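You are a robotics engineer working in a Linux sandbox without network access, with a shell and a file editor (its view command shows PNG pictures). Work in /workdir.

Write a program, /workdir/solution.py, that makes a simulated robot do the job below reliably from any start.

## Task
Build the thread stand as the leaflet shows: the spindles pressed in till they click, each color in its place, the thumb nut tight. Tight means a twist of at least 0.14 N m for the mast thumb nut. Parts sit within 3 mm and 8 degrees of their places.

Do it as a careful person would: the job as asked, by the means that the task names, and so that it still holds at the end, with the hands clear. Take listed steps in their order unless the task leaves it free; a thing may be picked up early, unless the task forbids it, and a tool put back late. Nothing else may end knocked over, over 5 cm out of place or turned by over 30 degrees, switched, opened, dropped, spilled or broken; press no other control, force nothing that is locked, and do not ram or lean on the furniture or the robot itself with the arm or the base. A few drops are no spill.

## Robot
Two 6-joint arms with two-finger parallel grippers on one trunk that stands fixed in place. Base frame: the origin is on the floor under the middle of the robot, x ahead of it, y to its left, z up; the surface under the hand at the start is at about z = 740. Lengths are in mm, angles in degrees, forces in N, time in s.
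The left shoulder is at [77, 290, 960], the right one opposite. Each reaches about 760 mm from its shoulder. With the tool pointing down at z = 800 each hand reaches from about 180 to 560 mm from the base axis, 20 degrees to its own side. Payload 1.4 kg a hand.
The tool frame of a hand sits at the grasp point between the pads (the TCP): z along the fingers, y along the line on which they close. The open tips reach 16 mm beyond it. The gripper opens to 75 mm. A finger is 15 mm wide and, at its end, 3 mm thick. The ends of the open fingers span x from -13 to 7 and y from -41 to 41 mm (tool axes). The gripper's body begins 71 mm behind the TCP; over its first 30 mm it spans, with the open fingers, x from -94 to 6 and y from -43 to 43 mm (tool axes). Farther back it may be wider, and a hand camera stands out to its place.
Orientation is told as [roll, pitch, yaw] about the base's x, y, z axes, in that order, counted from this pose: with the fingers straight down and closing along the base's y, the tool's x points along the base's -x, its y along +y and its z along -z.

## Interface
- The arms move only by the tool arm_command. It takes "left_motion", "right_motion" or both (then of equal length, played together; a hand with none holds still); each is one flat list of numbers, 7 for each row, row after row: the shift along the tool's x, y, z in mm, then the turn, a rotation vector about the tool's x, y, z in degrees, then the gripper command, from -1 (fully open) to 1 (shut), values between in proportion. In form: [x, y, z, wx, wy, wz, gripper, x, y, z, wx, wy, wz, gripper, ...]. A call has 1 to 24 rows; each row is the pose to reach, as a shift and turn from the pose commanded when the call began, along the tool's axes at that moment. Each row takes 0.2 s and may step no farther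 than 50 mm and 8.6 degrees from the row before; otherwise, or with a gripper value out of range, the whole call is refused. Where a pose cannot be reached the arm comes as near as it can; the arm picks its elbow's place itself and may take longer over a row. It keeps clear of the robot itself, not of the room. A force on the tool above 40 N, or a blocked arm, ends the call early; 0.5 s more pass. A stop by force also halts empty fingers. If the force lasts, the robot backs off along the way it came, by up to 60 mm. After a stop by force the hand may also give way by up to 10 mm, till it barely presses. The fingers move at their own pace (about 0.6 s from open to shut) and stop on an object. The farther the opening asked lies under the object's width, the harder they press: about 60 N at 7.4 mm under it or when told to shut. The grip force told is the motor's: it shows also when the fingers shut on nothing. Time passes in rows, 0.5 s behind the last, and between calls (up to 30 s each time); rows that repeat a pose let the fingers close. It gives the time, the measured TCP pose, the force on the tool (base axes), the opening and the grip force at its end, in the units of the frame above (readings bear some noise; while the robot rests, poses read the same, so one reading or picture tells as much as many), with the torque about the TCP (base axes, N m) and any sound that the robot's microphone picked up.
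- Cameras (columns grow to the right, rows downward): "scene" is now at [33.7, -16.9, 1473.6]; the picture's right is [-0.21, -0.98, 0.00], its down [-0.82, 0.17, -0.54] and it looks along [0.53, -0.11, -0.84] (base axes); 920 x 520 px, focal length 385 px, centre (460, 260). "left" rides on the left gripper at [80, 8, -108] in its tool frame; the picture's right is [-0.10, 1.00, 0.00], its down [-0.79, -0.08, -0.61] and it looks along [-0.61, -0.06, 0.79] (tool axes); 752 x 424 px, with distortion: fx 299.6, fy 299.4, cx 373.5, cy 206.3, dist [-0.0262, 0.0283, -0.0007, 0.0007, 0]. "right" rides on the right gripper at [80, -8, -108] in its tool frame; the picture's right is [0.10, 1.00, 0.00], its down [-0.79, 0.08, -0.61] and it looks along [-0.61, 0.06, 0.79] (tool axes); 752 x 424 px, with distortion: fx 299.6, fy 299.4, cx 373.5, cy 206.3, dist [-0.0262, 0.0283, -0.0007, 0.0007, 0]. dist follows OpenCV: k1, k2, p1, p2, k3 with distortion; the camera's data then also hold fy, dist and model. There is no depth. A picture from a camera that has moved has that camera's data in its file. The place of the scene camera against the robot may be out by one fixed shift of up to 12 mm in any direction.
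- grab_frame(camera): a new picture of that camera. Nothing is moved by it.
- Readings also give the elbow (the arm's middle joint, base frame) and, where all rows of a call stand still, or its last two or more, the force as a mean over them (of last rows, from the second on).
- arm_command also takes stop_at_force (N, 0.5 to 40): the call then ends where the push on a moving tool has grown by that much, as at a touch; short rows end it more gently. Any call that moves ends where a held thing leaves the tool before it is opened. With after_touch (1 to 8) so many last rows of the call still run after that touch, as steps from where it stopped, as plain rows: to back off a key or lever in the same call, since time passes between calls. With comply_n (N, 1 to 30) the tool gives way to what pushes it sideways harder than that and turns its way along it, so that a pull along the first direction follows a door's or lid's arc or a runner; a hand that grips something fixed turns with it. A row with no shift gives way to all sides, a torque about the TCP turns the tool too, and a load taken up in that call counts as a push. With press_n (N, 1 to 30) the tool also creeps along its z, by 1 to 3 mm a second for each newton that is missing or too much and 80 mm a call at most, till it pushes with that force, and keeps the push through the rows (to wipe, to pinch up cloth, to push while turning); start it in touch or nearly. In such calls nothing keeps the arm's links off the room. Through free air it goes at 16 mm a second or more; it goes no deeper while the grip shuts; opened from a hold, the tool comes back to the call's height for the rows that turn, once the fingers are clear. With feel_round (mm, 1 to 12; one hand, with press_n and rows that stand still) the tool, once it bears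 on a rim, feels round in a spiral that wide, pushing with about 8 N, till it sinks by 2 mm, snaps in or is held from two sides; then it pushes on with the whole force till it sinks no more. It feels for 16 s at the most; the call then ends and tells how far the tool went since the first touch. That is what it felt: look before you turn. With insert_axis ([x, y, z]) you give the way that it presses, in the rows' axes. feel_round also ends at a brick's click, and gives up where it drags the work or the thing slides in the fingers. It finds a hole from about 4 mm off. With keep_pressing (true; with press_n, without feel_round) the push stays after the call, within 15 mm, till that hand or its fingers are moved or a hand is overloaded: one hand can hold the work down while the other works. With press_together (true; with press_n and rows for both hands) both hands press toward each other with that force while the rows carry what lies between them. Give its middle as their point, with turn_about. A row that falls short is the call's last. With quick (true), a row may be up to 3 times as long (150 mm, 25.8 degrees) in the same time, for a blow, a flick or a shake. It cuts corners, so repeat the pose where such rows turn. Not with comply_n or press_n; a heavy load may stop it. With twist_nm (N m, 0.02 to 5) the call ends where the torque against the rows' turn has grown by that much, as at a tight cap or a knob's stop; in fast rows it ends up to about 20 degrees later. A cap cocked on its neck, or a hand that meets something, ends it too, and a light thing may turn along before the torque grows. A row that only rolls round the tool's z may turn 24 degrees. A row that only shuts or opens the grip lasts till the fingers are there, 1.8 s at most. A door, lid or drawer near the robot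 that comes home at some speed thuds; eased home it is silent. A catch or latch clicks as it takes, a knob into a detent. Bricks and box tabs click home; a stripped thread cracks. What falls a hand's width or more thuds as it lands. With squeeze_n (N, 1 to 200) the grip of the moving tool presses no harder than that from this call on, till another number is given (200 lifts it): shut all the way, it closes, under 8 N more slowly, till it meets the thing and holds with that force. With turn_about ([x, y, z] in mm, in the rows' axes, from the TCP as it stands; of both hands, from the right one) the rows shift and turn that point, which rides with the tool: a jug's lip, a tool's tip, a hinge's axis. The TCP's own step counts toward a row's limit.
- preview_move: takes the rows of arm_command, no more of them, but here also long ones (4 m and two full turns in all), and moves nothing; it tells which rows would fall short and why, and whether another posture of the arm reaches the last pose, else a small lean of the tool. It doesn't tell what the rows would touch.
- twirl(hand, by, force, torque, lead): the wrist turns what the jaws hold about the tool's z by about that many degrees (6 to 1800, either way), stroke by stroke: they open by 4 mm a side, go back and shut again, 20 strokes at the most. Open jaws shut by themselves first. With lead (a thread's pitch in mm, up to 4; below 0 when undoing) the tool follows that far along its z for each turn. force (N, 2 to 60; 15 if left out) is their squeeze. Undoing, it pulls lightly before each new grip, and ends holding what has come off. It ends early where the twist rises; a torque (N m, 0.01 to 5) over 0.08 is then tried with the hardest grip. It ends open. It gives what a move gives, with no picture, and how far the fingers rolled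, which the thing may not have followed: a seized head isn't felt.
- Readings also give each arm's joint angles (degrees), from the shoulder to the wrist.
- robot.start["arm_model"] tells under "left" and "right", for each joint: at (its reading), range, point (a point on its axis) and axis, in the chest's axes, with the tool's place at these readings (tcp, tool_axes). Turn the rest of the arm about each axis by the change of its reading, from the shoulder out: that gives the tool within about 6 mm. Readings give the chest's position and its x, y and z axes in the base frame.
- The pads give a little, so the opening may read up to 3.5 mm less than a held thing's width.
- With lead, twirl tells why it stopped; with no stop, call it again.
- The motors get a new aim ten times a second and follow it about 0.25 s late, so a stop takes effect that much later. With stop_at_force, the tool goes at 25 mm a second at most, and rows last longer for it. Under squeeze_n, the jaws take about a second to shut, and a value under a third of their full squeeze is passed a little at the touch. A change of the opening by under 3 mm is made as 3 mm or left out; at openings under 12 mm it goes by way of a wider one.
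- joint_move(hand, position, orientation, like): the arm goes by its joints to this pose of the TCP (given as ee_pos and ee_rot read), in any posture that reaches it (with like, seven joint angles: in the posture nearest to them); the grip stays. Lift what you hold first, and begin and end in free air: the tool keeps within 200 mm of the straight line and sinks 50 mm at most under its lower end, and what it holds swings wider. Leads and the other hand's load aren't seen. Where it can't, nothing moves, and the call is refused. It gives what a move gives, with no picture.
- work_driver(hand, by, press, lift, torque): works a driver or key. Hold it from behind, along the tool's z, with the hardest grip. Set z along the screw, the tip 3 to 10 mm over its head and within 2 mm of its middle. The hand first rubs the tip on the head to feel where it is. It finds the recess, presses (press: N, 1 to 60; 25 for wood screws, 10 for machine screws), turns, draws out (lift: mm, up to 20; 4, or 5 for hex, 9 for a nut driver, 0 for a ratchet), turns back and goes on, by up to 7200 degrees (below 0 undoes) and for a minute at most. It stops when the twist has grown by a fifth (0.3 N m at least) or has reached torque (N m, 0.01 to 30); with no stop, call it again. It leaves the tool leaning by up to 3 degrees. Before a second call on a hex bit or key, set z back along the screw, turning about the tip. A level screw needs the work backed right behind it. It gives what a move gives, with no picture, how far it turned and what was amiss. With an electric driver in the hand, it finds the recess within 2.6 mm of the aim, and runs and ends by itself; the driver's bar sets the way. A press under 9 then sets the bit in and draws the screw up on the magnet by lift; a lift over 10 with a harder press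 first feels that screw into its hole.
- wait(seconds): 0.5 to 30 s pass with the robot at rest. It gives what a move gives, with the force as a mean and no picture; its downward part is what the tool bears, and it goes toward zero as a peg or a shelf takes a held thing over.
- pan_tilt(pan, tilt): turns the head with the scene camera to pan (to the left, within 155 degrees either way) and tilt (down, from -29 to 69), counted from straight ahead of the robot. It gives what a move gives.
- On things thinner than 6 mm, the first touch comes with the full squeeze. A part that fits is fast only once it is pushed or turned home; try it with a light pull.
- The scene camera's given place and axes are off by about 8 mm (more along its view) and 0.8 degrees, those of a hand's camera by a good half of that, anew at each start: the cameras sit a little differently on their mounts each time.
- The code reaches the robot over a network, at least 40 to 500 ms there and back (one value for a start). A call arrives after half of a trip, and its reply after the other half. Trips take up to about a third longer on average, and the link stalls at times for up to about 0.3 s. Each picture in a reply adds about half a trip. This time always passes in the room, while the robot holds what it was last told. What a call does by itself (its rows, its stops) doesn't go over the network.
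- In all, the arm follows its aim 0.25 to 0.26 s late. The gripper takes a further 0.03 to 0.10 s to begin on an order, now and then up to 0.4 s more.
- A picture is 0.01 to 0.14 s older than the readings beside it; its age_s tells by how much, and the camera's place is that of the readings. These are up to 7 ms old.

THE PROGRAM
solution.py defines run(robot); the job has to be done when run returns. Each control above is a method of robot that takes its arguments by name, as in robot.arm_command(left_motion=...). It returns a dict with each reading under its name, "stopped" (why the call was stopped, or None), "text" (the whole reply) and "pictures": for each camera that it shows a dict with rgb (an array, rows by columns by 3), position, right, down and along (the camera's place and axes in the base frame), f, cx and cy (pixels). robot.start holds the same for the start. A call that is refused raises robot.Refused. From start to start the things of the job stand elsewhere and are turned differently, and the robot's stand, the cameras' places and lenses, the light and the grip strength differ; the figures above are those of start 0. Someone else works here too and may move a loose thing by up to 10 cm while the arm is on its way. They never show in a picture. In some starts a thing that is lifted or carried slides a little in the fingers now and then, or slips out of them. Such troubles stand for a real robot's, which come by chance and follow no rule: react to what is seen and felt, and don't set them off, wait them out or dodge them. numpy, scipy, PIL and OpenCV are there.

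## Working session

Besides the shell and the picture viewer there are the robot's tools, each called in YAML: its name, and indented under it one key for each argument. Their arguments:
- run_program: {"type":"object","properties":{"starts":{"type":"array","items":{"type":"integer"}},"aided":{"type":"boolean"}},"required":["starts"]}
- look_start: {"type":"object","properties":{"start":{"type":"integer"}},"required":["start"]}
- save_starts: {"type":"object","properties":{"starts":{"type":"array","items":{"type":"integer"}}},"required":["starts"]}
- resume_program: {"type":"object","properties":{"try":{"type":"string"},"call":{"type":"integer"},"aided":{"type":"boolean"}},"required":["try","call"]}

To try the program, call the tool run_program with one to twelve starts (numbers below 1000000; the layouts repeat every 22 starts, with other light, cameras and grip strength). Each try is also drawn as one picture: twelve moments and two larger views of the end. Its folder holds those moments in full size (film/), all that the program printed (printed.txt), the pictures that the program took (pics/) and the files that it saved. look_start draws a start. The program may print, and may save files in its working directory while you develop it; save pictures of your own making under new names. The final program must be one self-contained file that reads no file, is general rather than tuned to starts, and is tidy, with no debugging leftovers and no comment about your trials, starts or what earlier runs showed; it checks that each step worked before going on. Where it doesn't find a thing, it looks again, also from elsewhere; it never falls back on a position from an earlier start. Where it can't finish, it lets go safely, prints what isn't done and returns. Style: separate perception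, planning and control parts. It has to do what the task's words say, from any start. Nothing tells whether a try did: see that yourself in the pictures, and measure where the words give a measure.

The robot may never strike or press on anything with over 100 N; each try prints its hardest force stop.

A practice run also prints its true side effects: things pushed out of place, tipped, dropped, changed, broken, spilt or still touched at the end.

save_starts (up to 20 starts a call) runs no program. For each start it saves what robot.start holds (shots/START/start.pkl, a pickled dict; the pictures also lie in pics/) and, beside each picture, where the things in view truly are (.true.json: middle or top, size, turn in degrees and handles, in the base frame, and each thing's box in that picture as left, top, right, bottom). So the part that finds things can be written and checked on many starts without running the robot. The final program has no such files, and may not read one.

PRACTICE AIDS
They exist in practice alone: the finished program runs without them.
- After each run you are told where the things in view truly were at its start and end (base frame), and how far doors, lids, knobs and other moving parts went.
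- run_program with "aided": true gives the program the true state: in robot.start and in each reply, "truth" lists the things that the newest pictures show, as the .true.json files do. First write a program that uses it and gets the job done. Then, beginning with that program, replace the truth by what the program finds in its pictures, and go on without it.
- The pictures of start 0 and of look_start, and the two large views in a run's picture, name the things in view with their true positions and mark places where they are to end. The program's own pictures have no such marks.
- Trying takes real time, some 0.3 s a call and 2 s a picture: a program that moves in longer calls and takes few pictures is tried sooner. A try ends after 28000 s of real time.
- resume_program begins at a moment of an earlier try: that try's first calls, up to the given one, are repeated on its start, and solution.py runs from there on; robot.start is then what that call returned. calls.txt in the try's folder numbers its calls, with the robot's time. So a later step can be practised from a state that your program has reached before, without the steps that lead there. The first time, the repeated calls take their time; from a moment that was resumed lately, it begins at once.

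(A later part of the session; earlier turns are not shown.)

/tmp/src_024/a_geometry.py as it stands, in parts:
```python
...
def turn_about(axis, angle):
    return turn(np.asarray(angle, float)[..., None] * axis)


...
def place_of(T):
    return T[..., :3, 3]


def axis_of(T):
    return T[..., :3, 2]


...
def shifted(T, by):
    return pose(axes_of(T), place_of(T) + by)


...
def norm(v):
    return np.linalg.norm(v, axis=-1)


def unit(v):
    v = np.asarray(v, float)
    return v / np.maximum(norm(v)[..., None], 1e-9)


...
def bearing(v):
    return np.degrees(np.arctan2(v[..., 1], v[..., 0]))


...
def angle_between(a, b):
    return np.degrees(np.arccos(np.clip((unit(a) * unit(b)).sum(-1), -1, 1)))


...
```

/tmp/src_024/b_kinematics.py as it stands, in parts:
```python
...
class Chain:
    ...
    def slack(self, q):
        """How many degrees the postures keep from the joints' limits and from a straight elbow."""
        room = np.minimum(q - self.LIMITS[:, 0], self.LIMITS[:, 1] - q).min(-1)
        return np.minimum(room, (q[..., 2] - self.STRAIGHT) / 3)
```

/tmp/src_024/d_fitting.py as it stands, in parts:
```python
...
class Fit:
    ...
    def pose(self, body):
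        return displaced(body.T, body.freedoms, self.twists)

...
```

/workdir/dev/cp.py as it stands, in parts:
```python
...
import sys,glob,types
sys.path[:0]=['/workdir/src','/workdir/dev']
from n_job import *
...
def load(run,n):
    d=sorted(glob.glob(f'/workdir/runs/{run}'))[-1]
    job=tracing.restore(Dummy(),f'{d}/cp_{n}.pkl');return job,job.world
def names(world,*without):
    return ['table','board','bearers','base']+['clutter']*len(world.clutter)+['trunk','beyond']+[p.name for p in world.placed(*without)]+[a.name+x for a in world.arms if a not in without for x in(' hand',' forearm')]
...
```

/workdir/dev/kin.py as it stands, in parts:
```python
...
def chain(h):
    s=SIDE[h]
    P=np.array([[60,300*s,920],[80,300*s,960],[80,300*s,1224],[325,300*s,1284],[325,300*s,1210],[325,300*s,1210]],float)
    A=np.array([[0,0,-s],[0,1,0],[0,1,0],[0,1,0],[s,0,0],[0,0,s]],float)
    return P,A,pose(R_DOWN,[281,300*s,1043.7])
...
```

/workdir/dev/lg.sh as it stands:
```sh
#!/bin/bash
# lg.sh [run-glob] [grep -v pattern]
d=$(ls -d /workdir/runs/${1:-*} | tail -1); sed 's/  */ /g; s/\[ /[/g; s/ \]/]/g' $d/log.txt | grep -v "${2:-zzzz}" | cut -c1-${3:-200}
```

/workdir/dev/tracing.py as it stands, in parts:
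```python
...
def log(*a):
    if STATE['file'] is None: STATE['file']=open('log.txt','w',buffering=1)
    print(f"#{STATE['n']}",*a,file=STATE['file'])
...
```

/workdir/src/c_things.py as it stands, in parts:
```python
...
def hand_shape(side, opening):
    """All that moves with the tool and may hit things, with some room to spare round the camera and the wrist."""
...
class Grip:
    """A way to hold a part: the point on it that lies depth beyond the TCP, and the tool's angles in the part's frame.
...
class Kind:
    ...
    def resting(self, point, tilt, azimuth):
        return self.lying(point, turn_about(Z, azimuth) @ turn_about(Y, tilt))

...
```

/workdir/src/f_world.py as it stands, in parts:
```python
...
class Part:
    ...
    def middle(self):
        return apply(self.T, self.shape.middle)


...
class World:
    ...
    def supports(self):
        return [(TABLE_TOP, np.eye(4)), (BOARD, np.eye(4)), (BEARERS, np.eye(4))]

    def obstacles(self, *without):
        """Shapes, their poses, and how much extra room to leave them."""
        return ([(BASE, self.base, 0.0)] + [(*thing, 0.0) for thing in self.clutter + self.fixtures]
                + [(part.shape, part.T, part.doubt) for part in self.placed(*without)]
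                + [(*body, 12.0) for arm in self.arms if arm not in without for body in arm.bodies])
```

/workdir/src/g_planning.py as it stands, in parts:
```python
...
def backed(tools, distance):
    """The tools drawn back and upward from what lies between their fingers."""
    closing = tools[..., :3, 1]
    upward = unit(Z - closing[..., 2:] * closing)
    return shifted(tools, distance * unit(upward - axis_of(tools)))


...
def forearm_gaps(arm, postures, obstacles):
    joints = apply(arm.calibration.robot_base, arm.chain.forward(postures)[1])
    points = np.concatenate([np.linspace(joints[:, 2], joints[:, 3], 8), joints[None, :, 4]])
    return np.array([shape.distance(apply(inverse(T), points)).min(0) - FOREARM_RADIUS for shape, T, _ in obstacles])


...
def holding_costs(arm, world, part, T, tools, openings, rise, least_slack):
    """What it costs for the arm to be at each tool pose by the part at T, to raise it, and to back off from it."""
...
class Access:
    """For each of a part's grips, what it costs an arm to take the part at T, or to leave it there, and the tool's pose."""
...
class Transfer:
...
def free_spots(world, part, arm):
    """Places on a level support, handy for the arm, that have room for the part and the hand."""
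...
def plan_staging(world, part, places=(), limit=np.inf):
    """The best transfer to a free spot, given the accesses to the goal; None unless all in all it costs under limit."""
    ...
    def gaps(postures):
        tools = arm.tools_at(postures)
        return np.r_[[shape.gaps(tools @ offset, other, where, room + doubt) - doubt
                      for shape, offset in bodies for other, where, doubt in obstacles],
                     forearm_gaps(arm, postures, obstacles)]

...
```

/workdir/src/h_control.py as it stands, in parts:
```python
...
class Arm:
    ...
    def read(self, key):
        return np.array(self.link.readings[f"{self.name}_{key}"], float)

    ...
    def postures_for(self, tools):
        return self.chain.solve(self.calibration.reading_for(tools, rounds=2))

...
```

View /workdir/v/m.png

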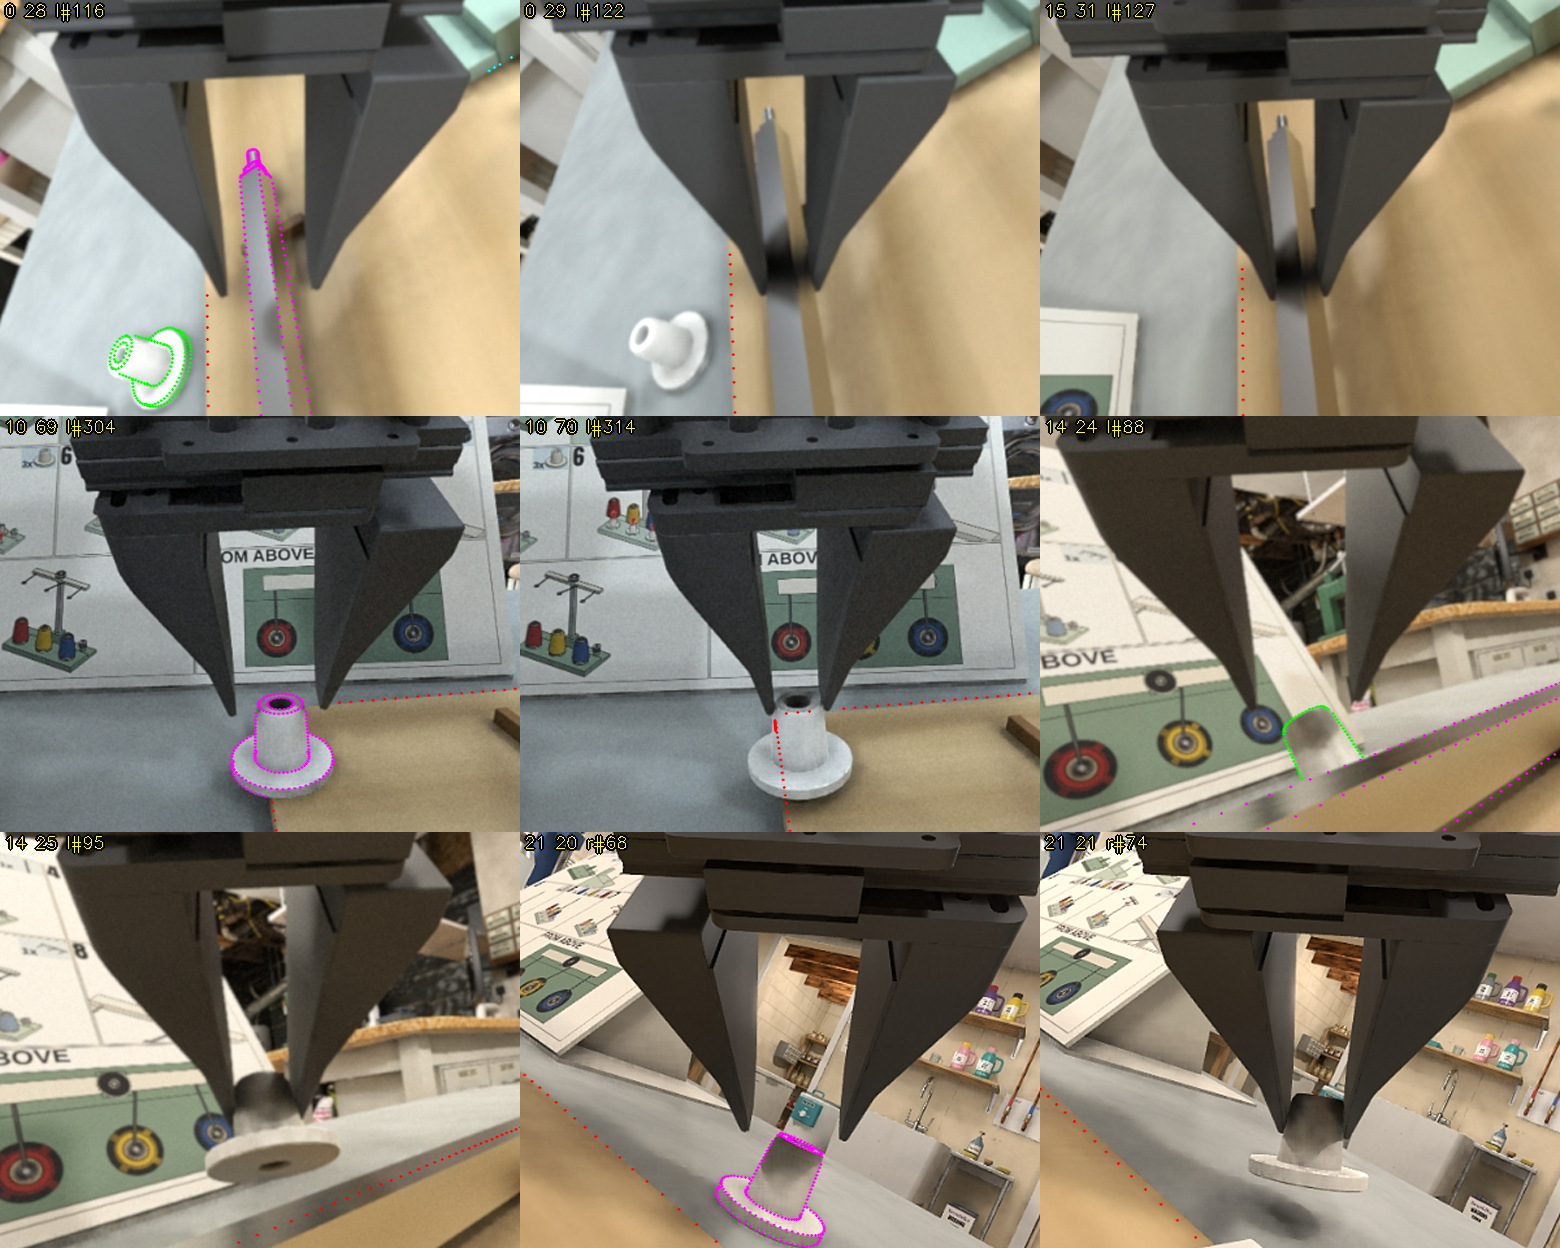

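```bash
cd /workdir && for d in runs/02[0-7]_start* runs/01[5-9]_start*; do [ -f $d/log.txt ] && grep -h "PLAN mast\|closed mast\|MISHAP.*\(mast \|stand\)" $d/log.txt | grep -v "thumb" | head -4 | sed 's/  */ /g; s/PLAN mast//; s/final=True//; s/@.*//; s/off .*//; s/to \[.*//' | tr '\n' ' ' | cut -c1-260 | sed "s|^|$(basename $d) |" ; done | grep mast; for s in 0 3 4 15; do echo == $s; dev/lg.sh "027_start$s" "look\|fit \|recog" 170 | sed -n '/closed mast/,/STEP mast\|set_down mast/p' | head -40; done
```

```text
023_start11 #93  [134. 184. 14.] left  cost 4.3 az0 tilt24 lean24 hold az0 tilt90 lean0  #106 closed mast w 11.2 g 53.4  
023_start12 #84  [134. 184. 14.] left  cost 5.1 az0 tilt24 lean24 hold az0 tilt90 lean0  #95 closed mast w 11.2 g 56.7  #130 MISHAP the mast doesn't sit in its place  #131 MISHAP the left arm has no free way  
023_start15 #116  [134. 184. 14.] left  cost 6.9 az0 tilt30 lean30 hold az0 tilt90 lean0  #129 closed mast w 11.2 g 53.6  #154 MISHAP the mast doesn't sit in its place  #155  [ 39. -1. 119.] right  cost 1.4 az14 tilt80 lean1 hold az0 tilt80 lean0  
024_start10 #95  [134. 184. 14.] left  cost 5.1 az23 tilt26 lean24 hold az0 tilt80 lean0  #109 closed mast w 11.2 g 54.3  
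024_start11 #99  [134. 184. 14.] left  cost 4.3 az0 tilt24 lean24 hold az0 tilt90 lean0  #112 closed mast w 11.2 g 53.2  
024_start12 #82  [134. 184. 14.] left  cost 4.4 az23 tilt26 lean24 hold az0 tilt80 lean0  #95 closed mast w 11.6 g 57.3  
024_start15 #109  [134. 184. 14.] left  cost 7.0 az0 tilt30 lean30 hold az0 tilt90 lean0  #123 closed mast w 11.3 g 54.4  
024_start2 #81  [134. 184. 14.] left  cost 3.9 az60 tilt23 lean12 hold az0 tilt70 lean0  #93 closed mast w 11.4 g 56.0  #162 MISHAP the mast doesn't go in  #164 MISHAP the mast lies badly in the hand  
024_start8 #83  [134. 184. 14.] left  cost 3.1 az60 tilt23 lean12 hold az0 tilt70 lean0  #95 closed mast w 11.2 g 52.0  
027_start0 #110  [134. 184. 14.] left  cost 7.6 az0 tilt36 lean36 hold az0 tilt90 lean0  #120 closed mast w 15.5 g 59.9  #122 MISHAP the mast doesn't show in the hand  #135 MISHAP the mast doesn't show in the hand  
027_start10 #118  [134. 184. 14.] left  cost 5.0 az23 tilt26 lean24 hold az0 tilt80 lean0  #131 closed mast w 11.2 g 54.5  
027_start11 #103  [134. 184. 14.] left  cost 4.3 az0 tilt24 lean24 hold az0 tilt90 lean0  #115 closed mast w 11.2 g 52.8  
027_start12 #89  [134. 184. 14.] left  cost 4.0 az42 tilt31 lean24 hold az0 tilt70 lean0  #100 closed mast w 11.2 g 56.5  
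027_start14 #148  [134. 184. 14.] left  cost 7.3 az0 tilt36 lean36 hold az0 tilt90 lean0  #158 closed mast w 15.4 g 54.1  
027_start15 #114  [134. 184. 14.] left  cost 6.9 az0 tilt36 lean36 hold az0 tilt90 lean0  #125 closed mast w 15.5 g 53.7  #127 MISHAP the mast doesn't show in the hand  #181 MISHAP the mast doesn't sit in its place  
027_start2 #88  [134. 184. 14.] left  cost 3.9 az60 tilt23 lean12 hold az0 tilt70 lean0  #97 closed mast w 11.4 g 56.2  
027_start21 #133  [134. 184. 14.] left  cost 6.4 az0 tilt30 lean30 hold az0 tilt90 lean0  #143 closed mast w 15.0 g 52.3  
027_start3 #121  [134. 184. 14.] left  cost 6.9 az0 tilt36 lean36 hold az0 tilt90 lean0  #132 closed mast w 15.5 g 52.2  #175 MISHAP the stand isn't where it was  #217 MISHAP the mast sticks on its way in  
027_start4 #120  [134. 184. 14.] left  cost 6.9 az0 tilt30 lean30 hold az0 tilt90 lean0  #133 closed mast w 15.3 g 51.0  #174 MISHAP the mast sticks on its way in  
016_start11 #66  left True cost 4.3 az0 tilt24 lean24 hold az0 tilt90 lean0 [-10. 0. 95.] #77 closed mast w 11.2 g 53.3  
018_start11 #23  left True cost 4.2 az23 tilt26 lean24 hold az0 tilt80 lean0 [-9.85 0. 96.74] #33 closed mast w 11.5 g 52.7  
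== 0
#120 closed mast w 15.5 g 59.9 off [-0.2 0.9 -2.3 0.2 0.4 -0.2]
#122 WEAK find mast sup 0.28 n 64 err[2.9 -2.5 1.1] tilt 77.4/91
#122 WEAK find mast sup 0.28 n 64 err[2.9 -2.5 1.1] tilt 77.3/91
#122 MISHAP the mast doesn't show in the hand @ __init__ < see_held < take < fetch < install
#123 base 0.7639546154669511 [-0.02 0.51 0. 0. 0. -0.16]
#128 measured 2 0 3.0
#128 line_up mast miss [3.6 24.3 -7.6 12.9 -1. 0.1] 
#135 WEAK find mast sup 0.32 n 64 err[-0.3 -1.3 4.7] tilt 1.8/14
#135 WEAK find mast sup 0.32 n 64 err[-0.3 -1.3 4.7] tilt 1.9/14
#135 MISHAP the mast doesn't show in the hand @ __init__ < measure_held < line_up < put_in < install
#137 base 0.7689817733491155 [-0.06 0.42 0. 0. 0. -0.2]
#140 measured 2 0 3.0
#140 line_up mast miss [-1.4 -14.7 -2.2 -6.9 0.5 0.1] 
#155 measured 4 1 2.8
#155 line_up mast miss [2.2 14.9 2.8 6.9 -0.1 0.8] 
#166 measured 3 2 0.52
#166 line_up mast miss [0.4 -24.9 -2. -11.4 -0.4 1.] 
#179 measured 4 1 2.83
#179 line_up mast miss [0.1 2.8 -0.3 0.3 0.1 -0.6] 
#182 bear off[-1.2 0.4 26.1 0.1 0.4 -0.2] push[0. 0.5 -1.9] F[-0.3 -0.1 2.] w15.5
#183 slid off[7.2 -6.4 25.8 -1.9 -2.9 -1.1] push[1. -0.7 -3.4] F[-1.7 1.9 3.1] w15.5
#184 rub off[1.9 -0.9 25.9 -0.2 -0.6 0.] push[-0.5 0.7 -2.5] F[0.4 -1.8 2.8] w11.2
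#185 rub off[0.9 -0.3 25.3 -0.1 -0.3 0.] push[-0.5 0.5 -3.6] F[-0.5 -0.7 4.3] w11.2
#186 rub off[1.7 -0.8 25.1 -0.2 -0.4 0.] push[-1.1 1.3 -4.6] F[0.3 1. 6.] w11.2
#187 rub off[1.7 -0.5 24.1 -0.2 -0.3 0.2] push[-1.6 1.7 -5.6] F[-1.5 0. 6.4] w11.2
#187 MISHAP the mast sticks on its way in @ put_in < install
#192 base 0.7667213676185411 [-0.05 0.53 -0. -0. 0. -0.22]
#195 measured 2 1 2.79
#195 line_up mast miss [1.8 2.8 7.1 -0.9 -0.8 -0.2] 
#208 measured 4 3 0.45
#208 line_up mast miss [-5.3 -1.7 -2. 0.1 0.8 -0.4] 
#220 measured 3 2 0.52
#220 line_up mast miss [1.5 -2. 1.3 -0.5 -0.5 -0.2] 
#223 bear off[-0.9 0.4 19.2 0.3 0.5 0.1] push[-0.5 0.2 -0.9] F[-0.2 -0.4 0.5] w11.2
#224 slid off[0.3 0.3 -1.1 0.1 0. 0.4] push[-0. -0.1 -0.] F[-1. 0.2 -0.5] w11.2
#229 seated mast [-0.67 -0.38 -1.68 0.07 -0.13 0.1] 0.7219273337868345 0.7241749173079384 [-0.52 -0.26 -1.38 0.12 -0.18 0.13]
#229 STEP mast clock 470.3 real 721 cpu 54
== 3
#132 closed mast w 15.5 g 52.2 off [0.7 -0.2 0.2 -0.1 0. -0.1]
#134 WEAK find mast sup 0.34 n 62 err[4. -1.8 -0.9] tilt 80.3/91
#139 measured 2 0 3.0
#139 line_up mast miss [2.4 -2. -4.7 0. -0.7 -0.1] 
#155 measured 4 2 0.69
#155 line_up mast miss [-5.1 -5.2 3. -1.6 0.9 0.8] 
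#165 measured 4 1 3.0
#165 line_up mast miss [-2.3 4.4 -1.3 1.3 -0.2 1.3] 
#175 measured 4 0 3.0
#175 MISHAP the stand isn't where it was @ measure_held < line_up < put_in < install
#177 base 0.7589478556006559 [0.35 -0.13 0. 0. 0. -0.08]
#180 measured 2 1 2.81
#180 line_up mast miss [0.6 -6.3 4.9 -0.5 -0.1 -1.6] 
#195 measured 4 2 0.52
#195 line_up mast miss [1.1 6.1 -3.7 0.6 -0.5 1.] 
#207 measured 3 2 0.52
#207 line_up mast miss [-0.3 0.4 -4.4 0.1 0.7 1.4] 
#210 bear off[-2.5 2.1 27.5 0.4 0.8 0.2] push[0.1 -0.1 -1.6] F[-1. -0.2 0.9] w15.5
#211 bear off[0. 0.7 28.3 0.2 0.7 -0.2] push[0.1 -0.7 -1.8] F[-0.7 0.7 1.6] w15.5
#212 bear off[-0.1 0.4 27.4 0.3 0.8 -0.] push[0. -0.2 -1.6] F[0.4 -0.7 1.7] w11.2
#213 slid off[7.1 -6.3 26.5 -2. -2.8 -0.9] push[1.2 -0.9 -3.5] F[-3.7 3.7 6.6] w11.2
#214 rub off[5.9 0. 25.6 -0.1 -0.7 1.1] push[-1.7 1.7 -2.3] F[1.4 0.4 1.2] w11.2
#215 rub off[4.9 -0.2 26.1 -0.2 -0.7 0.7] push[-1.9 1.8 -3.5] F[0.4 -1.2 3.2] w11.2
#216 rub off[4.9 1.9 22.6 0.3 -0.4 1.1] push[-2.5 2. -4.2] F[1.2 -1.8 2.5] w11.2
#217 rub off[4.3 4.9 3.5 1.2 0.4 2.] push[-4.5 4.3 -2.8] F[4.7 -3.6 3.2] w11.2
#217 MISHAP the mast sticks on its way in @ put_in < install
#222 base 0.7397502192567301 [-5.55 2.34 -0. 0. 0. 3.46]
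#226 WEAK find mast sup 0.30 n 46 err[-10.5 -5.7 9.9] tilt 88.0/45
#226 WEAK find mast sup 0.30 n 46 err[-10.5 -5.7 9.9] tilt 88.0/45
#229 ! arm_command stopped in row 11 (left hand): the held thing left the tool; the commanded pose is now the measured one
#231 MISHAP the mast slipped out of the left hand @ check_hold < play < must_play < nudge < correct < settle < set_down < put_aside < recover
#236 base 0.2282796332690107 [-27.35 24.57 -0. 0. 0. 0.35]
#237 base 0.191914377547338 [-26.33 18.87 -0. 0. 0. 1.52]
#240 MISHAP the base doesn't show @ take_stock < install
#243 base 0.2053503508856905 [-25.34 38.9 -0. 0. 0. 1.54]
#244 base 0.18898370106502865 [-25.39 21.52 -0. 0. 0. 2.19]
#247 MISHAP the base doesn't show @ take_stock < install
#250 base 0.2424296606814649 [-27.48 35.81 -0. 0. -0. -0.06]
#251 base 0.24320334494934379 [-27.11 38.68 -0. 0. 0. 0.34]
#254 MISHAP the base doesn't show @ take_stock < install
== 4
#133 closed mast w 15.3 g 51.0 off [1.2 -0. 0.4 -0. -0.4 -0.1]
#140 measured 2 1 2.89
#140 line_up mast miss [2.4 -3.8 -4.5 -3. -0.8 -0.3] 
#152 measured 3 2 0.52
#152 line_up mast miss [-4.5 -1.2 1.2 -0.2 0.5 1.6] 
#164 measured 3 2 0.51
#164 line_up mast miss [-0.2 0.1 0.2 -0.1 0.1 1.] 
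#169 bear off[-5. 0.4 27.1 0.5 0.9 0.] push[-0. 0.1 -1.3] F[0.5 0.8 1.] w11.2
#170 slid off[6.8 -7.6 27. -2.1 -3.2 -1.1] push[1.6 -1.5 -3.5] F[-1.6 2.1 3.6] w11.2
#171 rub off[-1.6 0.1 24.9 0.2 0.4 0.1] push[-0.2 0.4 -2.6] F[-0.1 0.2 2.8] w11.2
#172 rub off[0.1 -0.5 26.1 -0.1 -0.1 -0.1] push[-0.7 0.9 -3.8] F[-1.1 0.2 4.5] w11.2
#173 rub off[-2.1 0.3 24.8 -0.1 0.4 -0.] push[-0.9 1.2 -5.] F[0.2 -1.5 4.8] w11.2
#174 rub off[-2.7 -0.9 25.1 0. 0.5 -0.4] push[-1.7 2.9 -6.] F[0.8 -1.8 5.9] w11.2
#174 MISHAP the mast sticks on its way in @ put_in < install
#178 base 0.7615065305127388 [0.29 0.09 0. -0. 0. -0.12]
#181 measured 2 1 2.83
#181 line_up mast miss [8.4 -6.1 7.8 -0.5 -1.6 -0.2] 
#190 measured 3 2 0.52
#190 line_up mast miss [5.9 1.9 -0.6 -0.1 -0.2 -1.1] 
#202 measured 3 2 0.52
#202 line_up mast miss [1.1 1.2 1. 0. -0. 0.6] 
#210 bear off[-2.4 0.5 29.6 0.1 0.3 -0.5] push[-0.3 0.6 -1.5] F[-0.6 0.6 1.7] w11.2
#211 bear off[-1.1 0.8 27.2 0.4 0.7 -0.3] push[-0.4 0.7 -1.2] F[-0.4 0.4 1.7] w11.2
#212 slid off[0.9 -0.1 0. -0. -0.1 0.3] push[0. 0.1 -0.1] F[-0.2 -0.8 0.1] w11.2
#217 seated mast [1.01 0.49 -1.2 -0.05 0.21 0.23] 0.7363490232685799 0.7395951898214276 [0.82 0.38 -0.84 -0.08 0.27 0.06]
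#217 STEP mast clock 474.8 real 748 cpu 50
== 15
#125 closed mast w 15.5 g 53.7 off [1.2 0.7 0.6 0.1 -0.1 0.1]
#127 WEAK find mast sup 0.30 n 65 err[4.1 -3.1 -0.3] tilt 79.3/91
#127 WEAK find mast sup 0.17 n 106 err[-0.7 0.8 0.1] tilt 91.8/91
#127 MISHAP the mast doesn't show in the hand @ __init__ < see_held < take < fetch < install
#128 base 0.7762975545648682 [1.31 0. 0. 0. 0. -0.12]
#133 measured 2 0 3.0
#133 line_up mast miss [1.8 8.2 -5.3 4.1 -0.7 -0.5] 
#144 measured 3 2 0.53
#144 line_up mast miss [-3.3 -5.1 -0.9 -4.6 0.6 -1.6] 
#156 measured 4 1 2.57
#156 line_up mast miss [-1.4 15.2 -0.6 9.9 1.2 -0.5] 
#169 measured 4 2 0.44
#169 line_up mast miss [-0.2 -2.4 1.1 -0.6 0.1 -0.7] 
#174 bear off[-1.6 -0.1 27.4 0. 0.3 -0.3] push[-0. 0.1 -2.] F[-2.5 1.7 2.6] w15.5
#175 slid off[4.3 -8.1 26.9 -2.1 -2.2 -1.2] push[1.4 -1.1 -3.8] F[-3.7 1.7 4.3] w11.2
#176 rub off[-9.7 8.6 1.1 2.2 3.5 1.2] push[-0.5 0.3 0.7] F[0.9 -0.4 -1.1] w11.2
#181 WEAK find mast sup 0.24 n 242 err[-52.1 49.3 115.9] tilt 5.6/90
#181 WEAK find mast sup 0.13 n 117 err[-50. 43.6 109.8] tilt 1.7/90
#181 MISHAP the mast doesn't sit in its place @ install
#186 base 0.8107119526738017 [1.12 -0.11 0. 0. 0. -0.16]
#187 base 0.807881055332408 [1.12 -0.13 0. 0. 0. -0.13]
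#187 moved? guide bar
#197 WEAK find mast sup 0.29 n 233 err[-41.1 30.5 110.2] tilt 6.9/90
#197 WEAK find mast sup 0.23 n 203 err[-53.3 42. 105.5] tilt 1.8/90
#206 PLAN mast [89. -40. 6.] None
#206 MISHAP no hand can get at the mast @ make_room < fetch < install
#209 base 0.811031677855289 [1.16 -0.11 0. 0. 0. -0.15]
#210 base 0.8105377122901688 [1.13 -0.1 0. 0. -0. -0.14]
#231 PLAN mast [89. -47. 6.] None
#231 MISHAP no hand can get at the mast @ make_room < fetch < install
#235 base 0.8096079334125631 [1.19 -0.1 0. 0. 0. -0.05]
#236 base 0.8127374071662411 [1.18 -0.11 0. -0. -0. -0.05]
#268 PLAN mast [89. -40. 6.] None
#268 MISHAP no hand can get at the mast @ make_room < fetch < install
#272 base 0.8130933027629413 [1.15 -0.15 0. -0. 0. -0.11]
#273 base 0.8128662361693536 [1.16 -0.14 0. -0. 0. -0.11]
#301 PLAN mast [89. -47. 6.] None
#301 MISHAP no hand can get at the mast @ make_room < fetch < install
#305 base 0.8059547161806958 [1.23 -0.1 0. -0. 0. -0.07]
#306 base 0.8098680579745611 [1.2 -0.11 0. -0. 0. -0.06]
```

```bash
cd /workdir && export OMP_NUM_THREADS=1 OPENBLAS_NUM_THREADS=1; grep "PLAN cone holder\|STEP" runs/027_start0/log.txt | head -12 | cut -c1-150; grep "PLAN cone holder\|STEP" runs/027_start12/log.txt | tail -9| cut -c1-150; ls runs/027_start0/cp* runs/027_start12/cp* | xargs -n1 basename | tr '\n' ' '; python3 - <<'E'
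import sys;sys.path[:0]=['/workdir/dev']
from cp import *
import collections
def diag(w,part):
  kind=part.kind;T=part.T
  for arm in w.arms:
    tools = (T @ kind.turns @ np.array([g.closing for g in kind.grips])[:, None]);gi=np.repeat(np.arange(len(kind.grips)),36);tools=tools.reshape(-1,4,4)
    outward = unit((place_of(T) - arm.shoulder) * (1, 1, 0))
    print(arm.name,'dist',norm((place_of(T) - arm.shoulder)[:2]).round(),'az',bearing(outward).round())
    ok=(axis_of(tools)[..., 2] < 0.2) & (tools[..., :3, 0] @ unit(outward + Z) < 0.3);print(' tried',ok.sum())
    for n,st in (('at',tools),('back',backed(tools,50)),('up',shifted(tools,30*Z))):
        ok&=arm.chain.slack(arm.postures_for(st))>1.5;print(' reach',n,ok.sum())
    wo=[part,*w.arms];obs=[(*s,None) for s in w.supports()]+w.obstacles(*wo);hand=hand_shape(arm.side,32)
    if ok.any():
      al=np.ones(ok.sum(),bool)
      for nm,(o,wh,d) in zip(names(w,*wo),obs):
        g=hand.gaps(tools[ok],o,wh,10.);good=g>(0.2 if d is None else 1+d/4);al&=good
        if not good.all(): print('   ',nm,good.sum(),'left',al.sum())
      g=hand.gaps(tools[ok],part.shape,T,3.)>0.2;print('    self',g.sum(),(g&al).sum())
      fg=forearm_gaps(arm,arm.postures_for(tools[ok]),w.obstacles(*wo)).min(0)>5;print('    fore',(fg&g&al).sum())
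job,w=load('027_start0',353);ps=[p for p in w.parts if p.kind is HOLDER]
print([(p.T is not None and p.middle.round(),p.lost_at.round()) for p in ps])
import glob,re
for run,n in (('027_start0',int(re.findall(r'#(\d+) STEP spindle',open('runs/027_start0/log.txt').read())[-1])),):
  job,w=load(run,n)
  for p in w.parts:
    if p.kind is HOLDER and p.middle[0]>200: print(p.middle.round(),angle_between(axis_of(p.T),Z));diag(w,p)
job,w=load('027_start12',285)
for p in w.parts:
    if p.T is None:
        p.T=HOLDER.resting((*p.lost_at[:2],TABLE),0,0);print(p.middle.round());diag(w,p)
print([(s.corners[0].min(0).round(),s.corners[0].max(0).round()) for s,T in w.clutter])
E
```

```text
#53 STEP ready clock 122.9 real 157 cpu 29
#57  PLAN cone holder [226. 168.   3.] None
#105 STEP bobbin clock 217.8 real 274 cpu 35
#109  PLAN cone holder [226. 168.   3.] None
#229 STEP mast clock 470.3 real 721 cpu 54
#233  PLAN cone holder [226. 168.   3.] None
#271 STEP spindle clock 557.3 real 875 cpu 61
#276  PLAN cone holder [226. 168.   3.] None
#306 STEP spindle clock 632.6 real 990 cpu 69
#310  PLAN cone holder [226. 168.   3.] None
#349 STEP spindle clock 724.4 real 1138 cpu 77
#353  PLAN cone holder [226. 168.   3.] None
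#261  PLAN cone holder [ 28. 384.   3.] left final=True cost 0.6 az20 tilt25 lean0 hold az0 tilt25 lean0 to [-27.  76.  22.]
#285  PLAN cone holder [236. 288.   3.] None
#296  PLAN cone holder [235. 288.   3.] None
#307  PLAN cone holder [236. 288.   3.] None
#318  PLAN cone holder [237. 289.   3.] None
#329  PLAN cone holder [236. 288.   3.] None
#337  PLAN cone holder [235. 289.   3.] None
#345  PLAN cone holder [237. 289.   3.] None
#437  PLAN cone holder [238. 289.   3.] None
cp_1018.pkl cp_105.pkl cp_1113.pkl cp_122.pkl cp_135.pkl cp_187.pkl cp_229.pkl cp_271.pkl cp_306.pkl cp_349.pkl cp_353.pkl cp_438.pkl cp_500.pkl cp_53.pkl cp_593.pkl cp_699.pkl cp_796.pkl cp_905.pkl cp_138.pkl cp_182.pkl cp_217.pkl cp_255.pkl cp_275.pkl cp_285.pkl cp_296.pkl cp_307.pkl cp_318.pkl cp_329.pkl cp_337.pkl cp_345.pkl cp_437.pkl cp_46.pkl cp_85.pkl [(array([ 90., 301.,  15.]), array([0., 0., 0.])), (array([-75., 276.,  15.]), array([0., 0., 0.])), (False, array([226., 168.,   3.]))]
[226. 168.   3.] 0.045493291048269546
left dist 721.0 az -21.0
 tried 13019
 reach at 1228
 reach back 1228
 reach up 1228
    table 219 left 219
    board 142 left 142
    bearers 928 left 142
    base 1096 left 142
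    cone holder 789 left 137
    self 439 0
    fore 0
right dist 760.0 az 27.0
 tried 13018
 reach at 30
 reach back 30
 reach up 30
    table 0 left 0
    board 0 left 0
    bearers 5 left 0
    base 0 left 0
    self 8 0
    fore 0
[236. 288.   3.]
left dist 693.0 az 5.0
 tried 13016
 reach at 2745
 reach back 2741
 reach up 2726
    table 1069 left 1069
    board 1001 left 908
    bearers 2310 left 908
    cone holder 2138 left 903
    self 1035 226
    fore 226
right dist 953.0 az 44.0
 tried 13013
 reach at 0
 reach back 0
 reach up 0
[(array([256., 112., -11.]), array([425., 582., 289.])), (array([  57., -574.,  -11.]), array([ 257., -380.,   44.]))]
```

View /workdir/runs/027_start12/film.png

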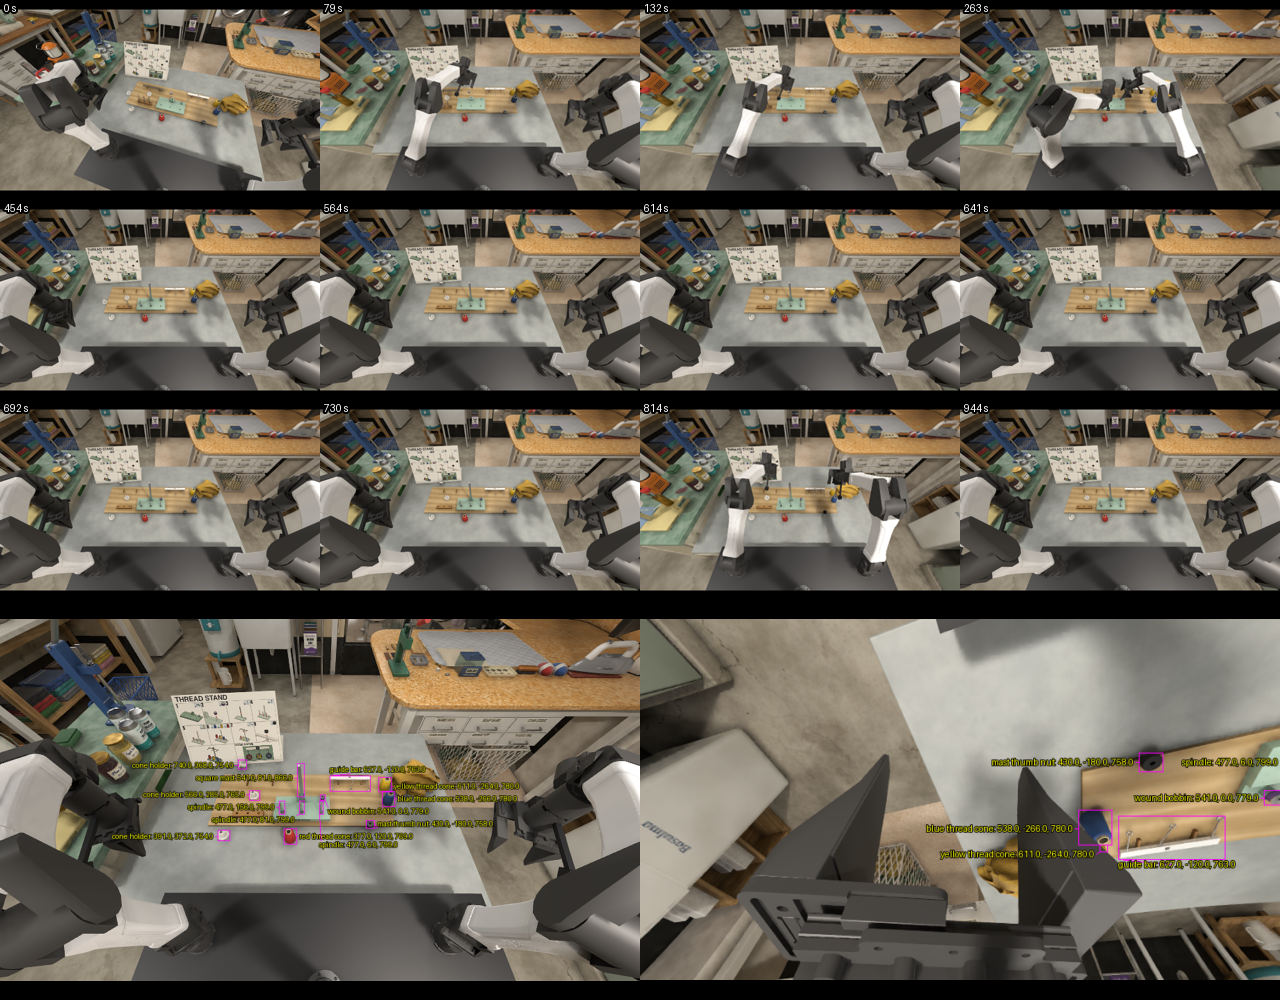

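```bash
cd /workdir && export OMP_NUM_THREADS=1 OPENBLAS_NUM_THREADS=1; cat > /tmp/far.py <<'E'
import sys;sys.path[:0]=['/workdir/dev']
from cp import *
job,w=load('027_start12',285)
p=[p for p in w.parts if p.T is None][0];p.T=HOLDER.resting((*p.lost_at[:2],TABLE),0,0);p.doubt=2
a=Access(w.arms[0],w,p,p.T,True);print('12 usable',a.usable.sum(),a.costs.min())
print(plan_staging(w,p), free_spots(w,p,w.arms[0]))
job,w=load('027_start0',349);p=[p for p in w.parts if p.kind is HOLDER and p.middle[0]>200][0];arm=w.arms[0]
print(p.middle,arm.calibration.robot_base[:3,3])
import itertools
for dx in (0,10,20):
  T=shifted(p.T,dx*X);res=[]
  for lean,height,depth,opening in itertools.product((-60,-45,-30,-15,0,15,30,45,60),(21,24,27),(9,13,15),(32,)):
    tilts=np.arange(30,90,2);G=np.array([Grip(height*Z,21,depth,t,lean).holding for t in tilts])
    az=bearing(place_of(T)-arm.shoulder)+np.arange(-70,71,5)
    tools=(pose(turn_about(Z,az),place_of(T))[:,None]@G).reshape(-1,4,4)
    c=holding_costs(arm,w,p,T,tools,np.full(len(tools),opening),30,0.5)
    if np.isfinite(c).any():
        i=c.argmin();res.append((round(c[i],1),lean,height,depth,int(np.isfinite(c).sum()),int(tilts[i%len(tilts)]),int(az[i//len(tilts)]),round(float(arm.chain.slack(arm.postures_for(tools[i]))),1)))
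  print(dx,len(res),sorted(res)[:14])
E
python3 /tmp/far.py; python3 - <<'E'
import json,glob,numpy as np
for s in range(22):
    f=glob.glob(f'/workdir/shots/{s}/pics/*scene*.true.json')
    if not f: continue
    t=json.load(open(f[0]));t=t if isinstance(t,list) else t.get('things',t)
    out=[]
    for x in t:
        if 'centre' in x and any(k in x['name'] for k in('holder','cone','bobbin','nut','mast','guide')):
            c=np.array(x['centre']);d=min(np.hypot(c[0]-60,c[1]-300),np.hypot(c[0]-60,c[1]+300))
            if d>640 or x['name']=='square mast' and d>600: out.append(f"{x['name'].split()[-1]} {c.astype(int).tolist()} d{d:.0f} t{x['tilt']}")
    print(s,out)
E
```

```text
12 usable 44 0.008757678651303299
<g_planning.Transfer object at 0x7fc803d7ee90> [array([-195.55,  -88.04,  -11.  ]), array([-135.43,  171.93,  -11.  ]), array([-215.6 , -208.03,  -11.  ])]
[226.05 167.79   3.37] [-510.1  123.7 -751. ]
0 8 [(np.float64(0.9), -30, 27, 15, 22, 54, 9, 8.2), (np.float64(0.9), 30, 27, 15, 28, 56, -55, 8.8), (np.float64(1.0), 30, 24, 15, 24, 56, -55, 8.7), (np.float64(1.2), 30, 21, 15, 16, 54, -55, 7.6), (np.float64(1.3), -30, 24, 15, 13, 52, 9, 6.7), (np.float64(2.0), -30, 21, 15, 6, 50, 9, 4.5), (np.float64(3.0), 15, 27, 15, 3, 56, -30, 3.4), (np.float64(4.1), 15, 27, 13, 2, 56, -30, 1.7)]
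10 4 [(np.float64(1.8), 30, 27, 15, 10, 56, -50, 6.0), (np.float64(2.0), 30, 24, 15, 10, 56, -55, 5.1), (np.float64(2.2), -30, 27, 15, 5, 54, 9, 4.1), (np.float64(2.9), 30, 21, 15, 4, 54, -55, 2.9)]
20 0 []
0 ['holder [729, 49, 754] d715 t0', 'mast [638, 64, 765] d624 t90']
1 ['mast [688, 164, 765] d643 t90']
2 ['holder [702, 136, 754] d663 t0']
3 ['holder [700, 81, 761] d676 t24', 'mast [638, 64, 765] d624 t90']
4 ['mast [638, 64, 765] d624 t90']
5 []
6 ['holder [730, 30, 754] d722 t0', 'holder [727, 119, 754] d691 t0', 'mast [638, 114, 765] d607 t90']
7 ['mast [638, 114, 765] d607 t90']
8 []
9 ['mast [638, 64, 765] d624 t90']
10 []
11 []
12 []
13 ['holder [696, 94, 754] d669 t0']
14 ['holder [698, 59, 762] d682 t26', 'mast [638, 64, 765] d624 t90']
15 ['mast [638, 64, 765] d624 t90']
16 ['holder [744, -73, 754] d721 t0']
17 ['holder [710, 224, 754] d654 t0']
18 ['holder [735, -178, 754] d686 t0', 'mast [638, 64, 765] d624 t90']
19 ['holder [727, 114, 754] d692 t0', 'mast [638, 64, 765] d624 t90']
20 ['holder [683, 125, 754] d647 t0']
21 ['holder [705, 193, 760] d654 t19', 'holder [748, -134, 754] d708 t0', 'mast [638, 115, 765] d607 t90']
```

```bash
cd /workdir && export OMP_NUM_THREADS=1 OPENBLAS_NUM_THREADS=1; grep "recognise cone holder" runs/027_start12/log.txt | tail -3 | cut -c1-200; cat > /tmp/far.py <<'E'
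import sys;sys.path[:0]=['/workdir/dev']
from cp import *
job,w=load('027_start0',349);p=[p for p in w.parts if p.kind is HOLDER and p.middle[0]>200][0];arm=w.arms[0]
import itertools
for dx in (0,10,20):
  T=shifted(p.T,dx*X);res=[]
  for lean,height,depth,opening in itertools.product((-50,-40,-30,-20,20,30,40,50),(21,24,26),(9,11,13),(36,42,48)):
    tilts=np.arange(44,80,2);G=np.array([Grip(height*Z,21,depth,t,lean).holding for t in tilts])
    az=bearing(place_of(T)-arm.shoulder)+np.arange(-70,71,5)
    tools=(pose(turn_about(Z,az),place_of(T))[:,None]@G).reshape(-1,4,4)
    c=holding_costs(arm,w,p,T,tools,np.full(len(tools),opening),30,0.5)
    if np.isfinite(c).any():
        i=c.argmin();res.append((round(float(c[i]),1),lean,height,depth,opening,'n',int(np.isfinite(c).sum()),int(tilts[i%len(tilts)]),int(az[i//len(tilts)]),round(float(arm.chain.slack(arm.postures_for(tools[i]))),1)))
  print(dx,len(res));[print('  ',r) for r in sorted(res,key=lambda r:(r[3],r[0]))[:12]]
E
python3 /tmp/far.py
```

```text
#429   recognise cone holder [108] sup [0.28] lvl False lead 1.00 ev 15 - [ 148. -377.   13.] err[  86.8 -581.8   -1.2] tilt 88.4/0
#434   recognise cone holder [110] sup [0.68] lvl False lead 0.21 ev 92 - [262. 263.  19.] err[ 27.  -25.4  15.7] tilt 28.7/116
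#437   recognise cone holder [110, 111] sup [0.56 0.61] lvl True lead 0.34 ev 142 SURE [238. 289.   3.] err[2.  0.8 0.4] tilt 114.8/116
0 27
   (1.7, 30, 26, 9, 42, 'n', 11, 54, -55, 5.7)
   (2.2, -30, 26, 9, 42, 'n', 4, 52, 9, 4.1)
   (1.2, 30, 26, 11, 36, 'n', 18, 56, -55, 7.6)
   (1.2, 30, 26, 11, 42, 'n', 18, 56, -55, 7.6)
   (1.2, 30, 26, 11, 48, 'n', 18, 56, -55, 7.6)
   (1.5, 30, 24, 11, 36, 'n', 11, 54, -55, 6.4)
   (1.5, 30, 24, 11, 42, 'n', 12, 54, -55, 6.4)
   (1.8, -30, 24, 11, 36, 'n', 7, 52, 9, 5.1)
   (1.8, -30, 24, 11, 42, 'n', 7, 52, 9, 5.1)
   (1.8, -30, 26, 11, 36, 'n', 7, 52, 9, 5.1)
   (1.8, -30, 26, 11, 42, 'n', 7, 52, 9, 5.1)
   (1.8, -30, 26, 11, 48, 'n', 7, 52, 9, 5.1)
10 10
   (2.5, 30, 26, 11, 36, 'n', 4, 56, -50, 4.1)
   (2.5, 30, 26, 11, 42, 'n', 4, 56, -50, 4.1)
   (2.5, 30, 26, 11, 48, 'n', 4, 56, -50, 4.1)
   (0.8, 40, 26, 13, 42, 'n', 42, 56, -55, 9.2)
   (1.2, -40, 26, 13, 42, 'n', 24, 52, 14, 7.3)
   (2.2, 30, 26, 13, 36, 'n', 9, 56, -50, 5.1)
   (2.2, 30, 26, 13, 42, 'n', 9, 56, -50, 5.1)
   (2.2, 30, 26, 13, 48, 'n', 9, 56, -50, 5.1)
   (3.2, 30, 24, 13, 36, 'n', 3, 54, -50, 2.5)
   (3.2, 30, 24, 13, 42, 'n', 3, 54, -50, 2.5)
20 2
   (2.5, 40, 26, 13, 42, 'n', 11, 56, -50, 5.6)
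   (3.1, -40, 26, 13, 42, 'n', 2, 52, 19, 2.4)
```

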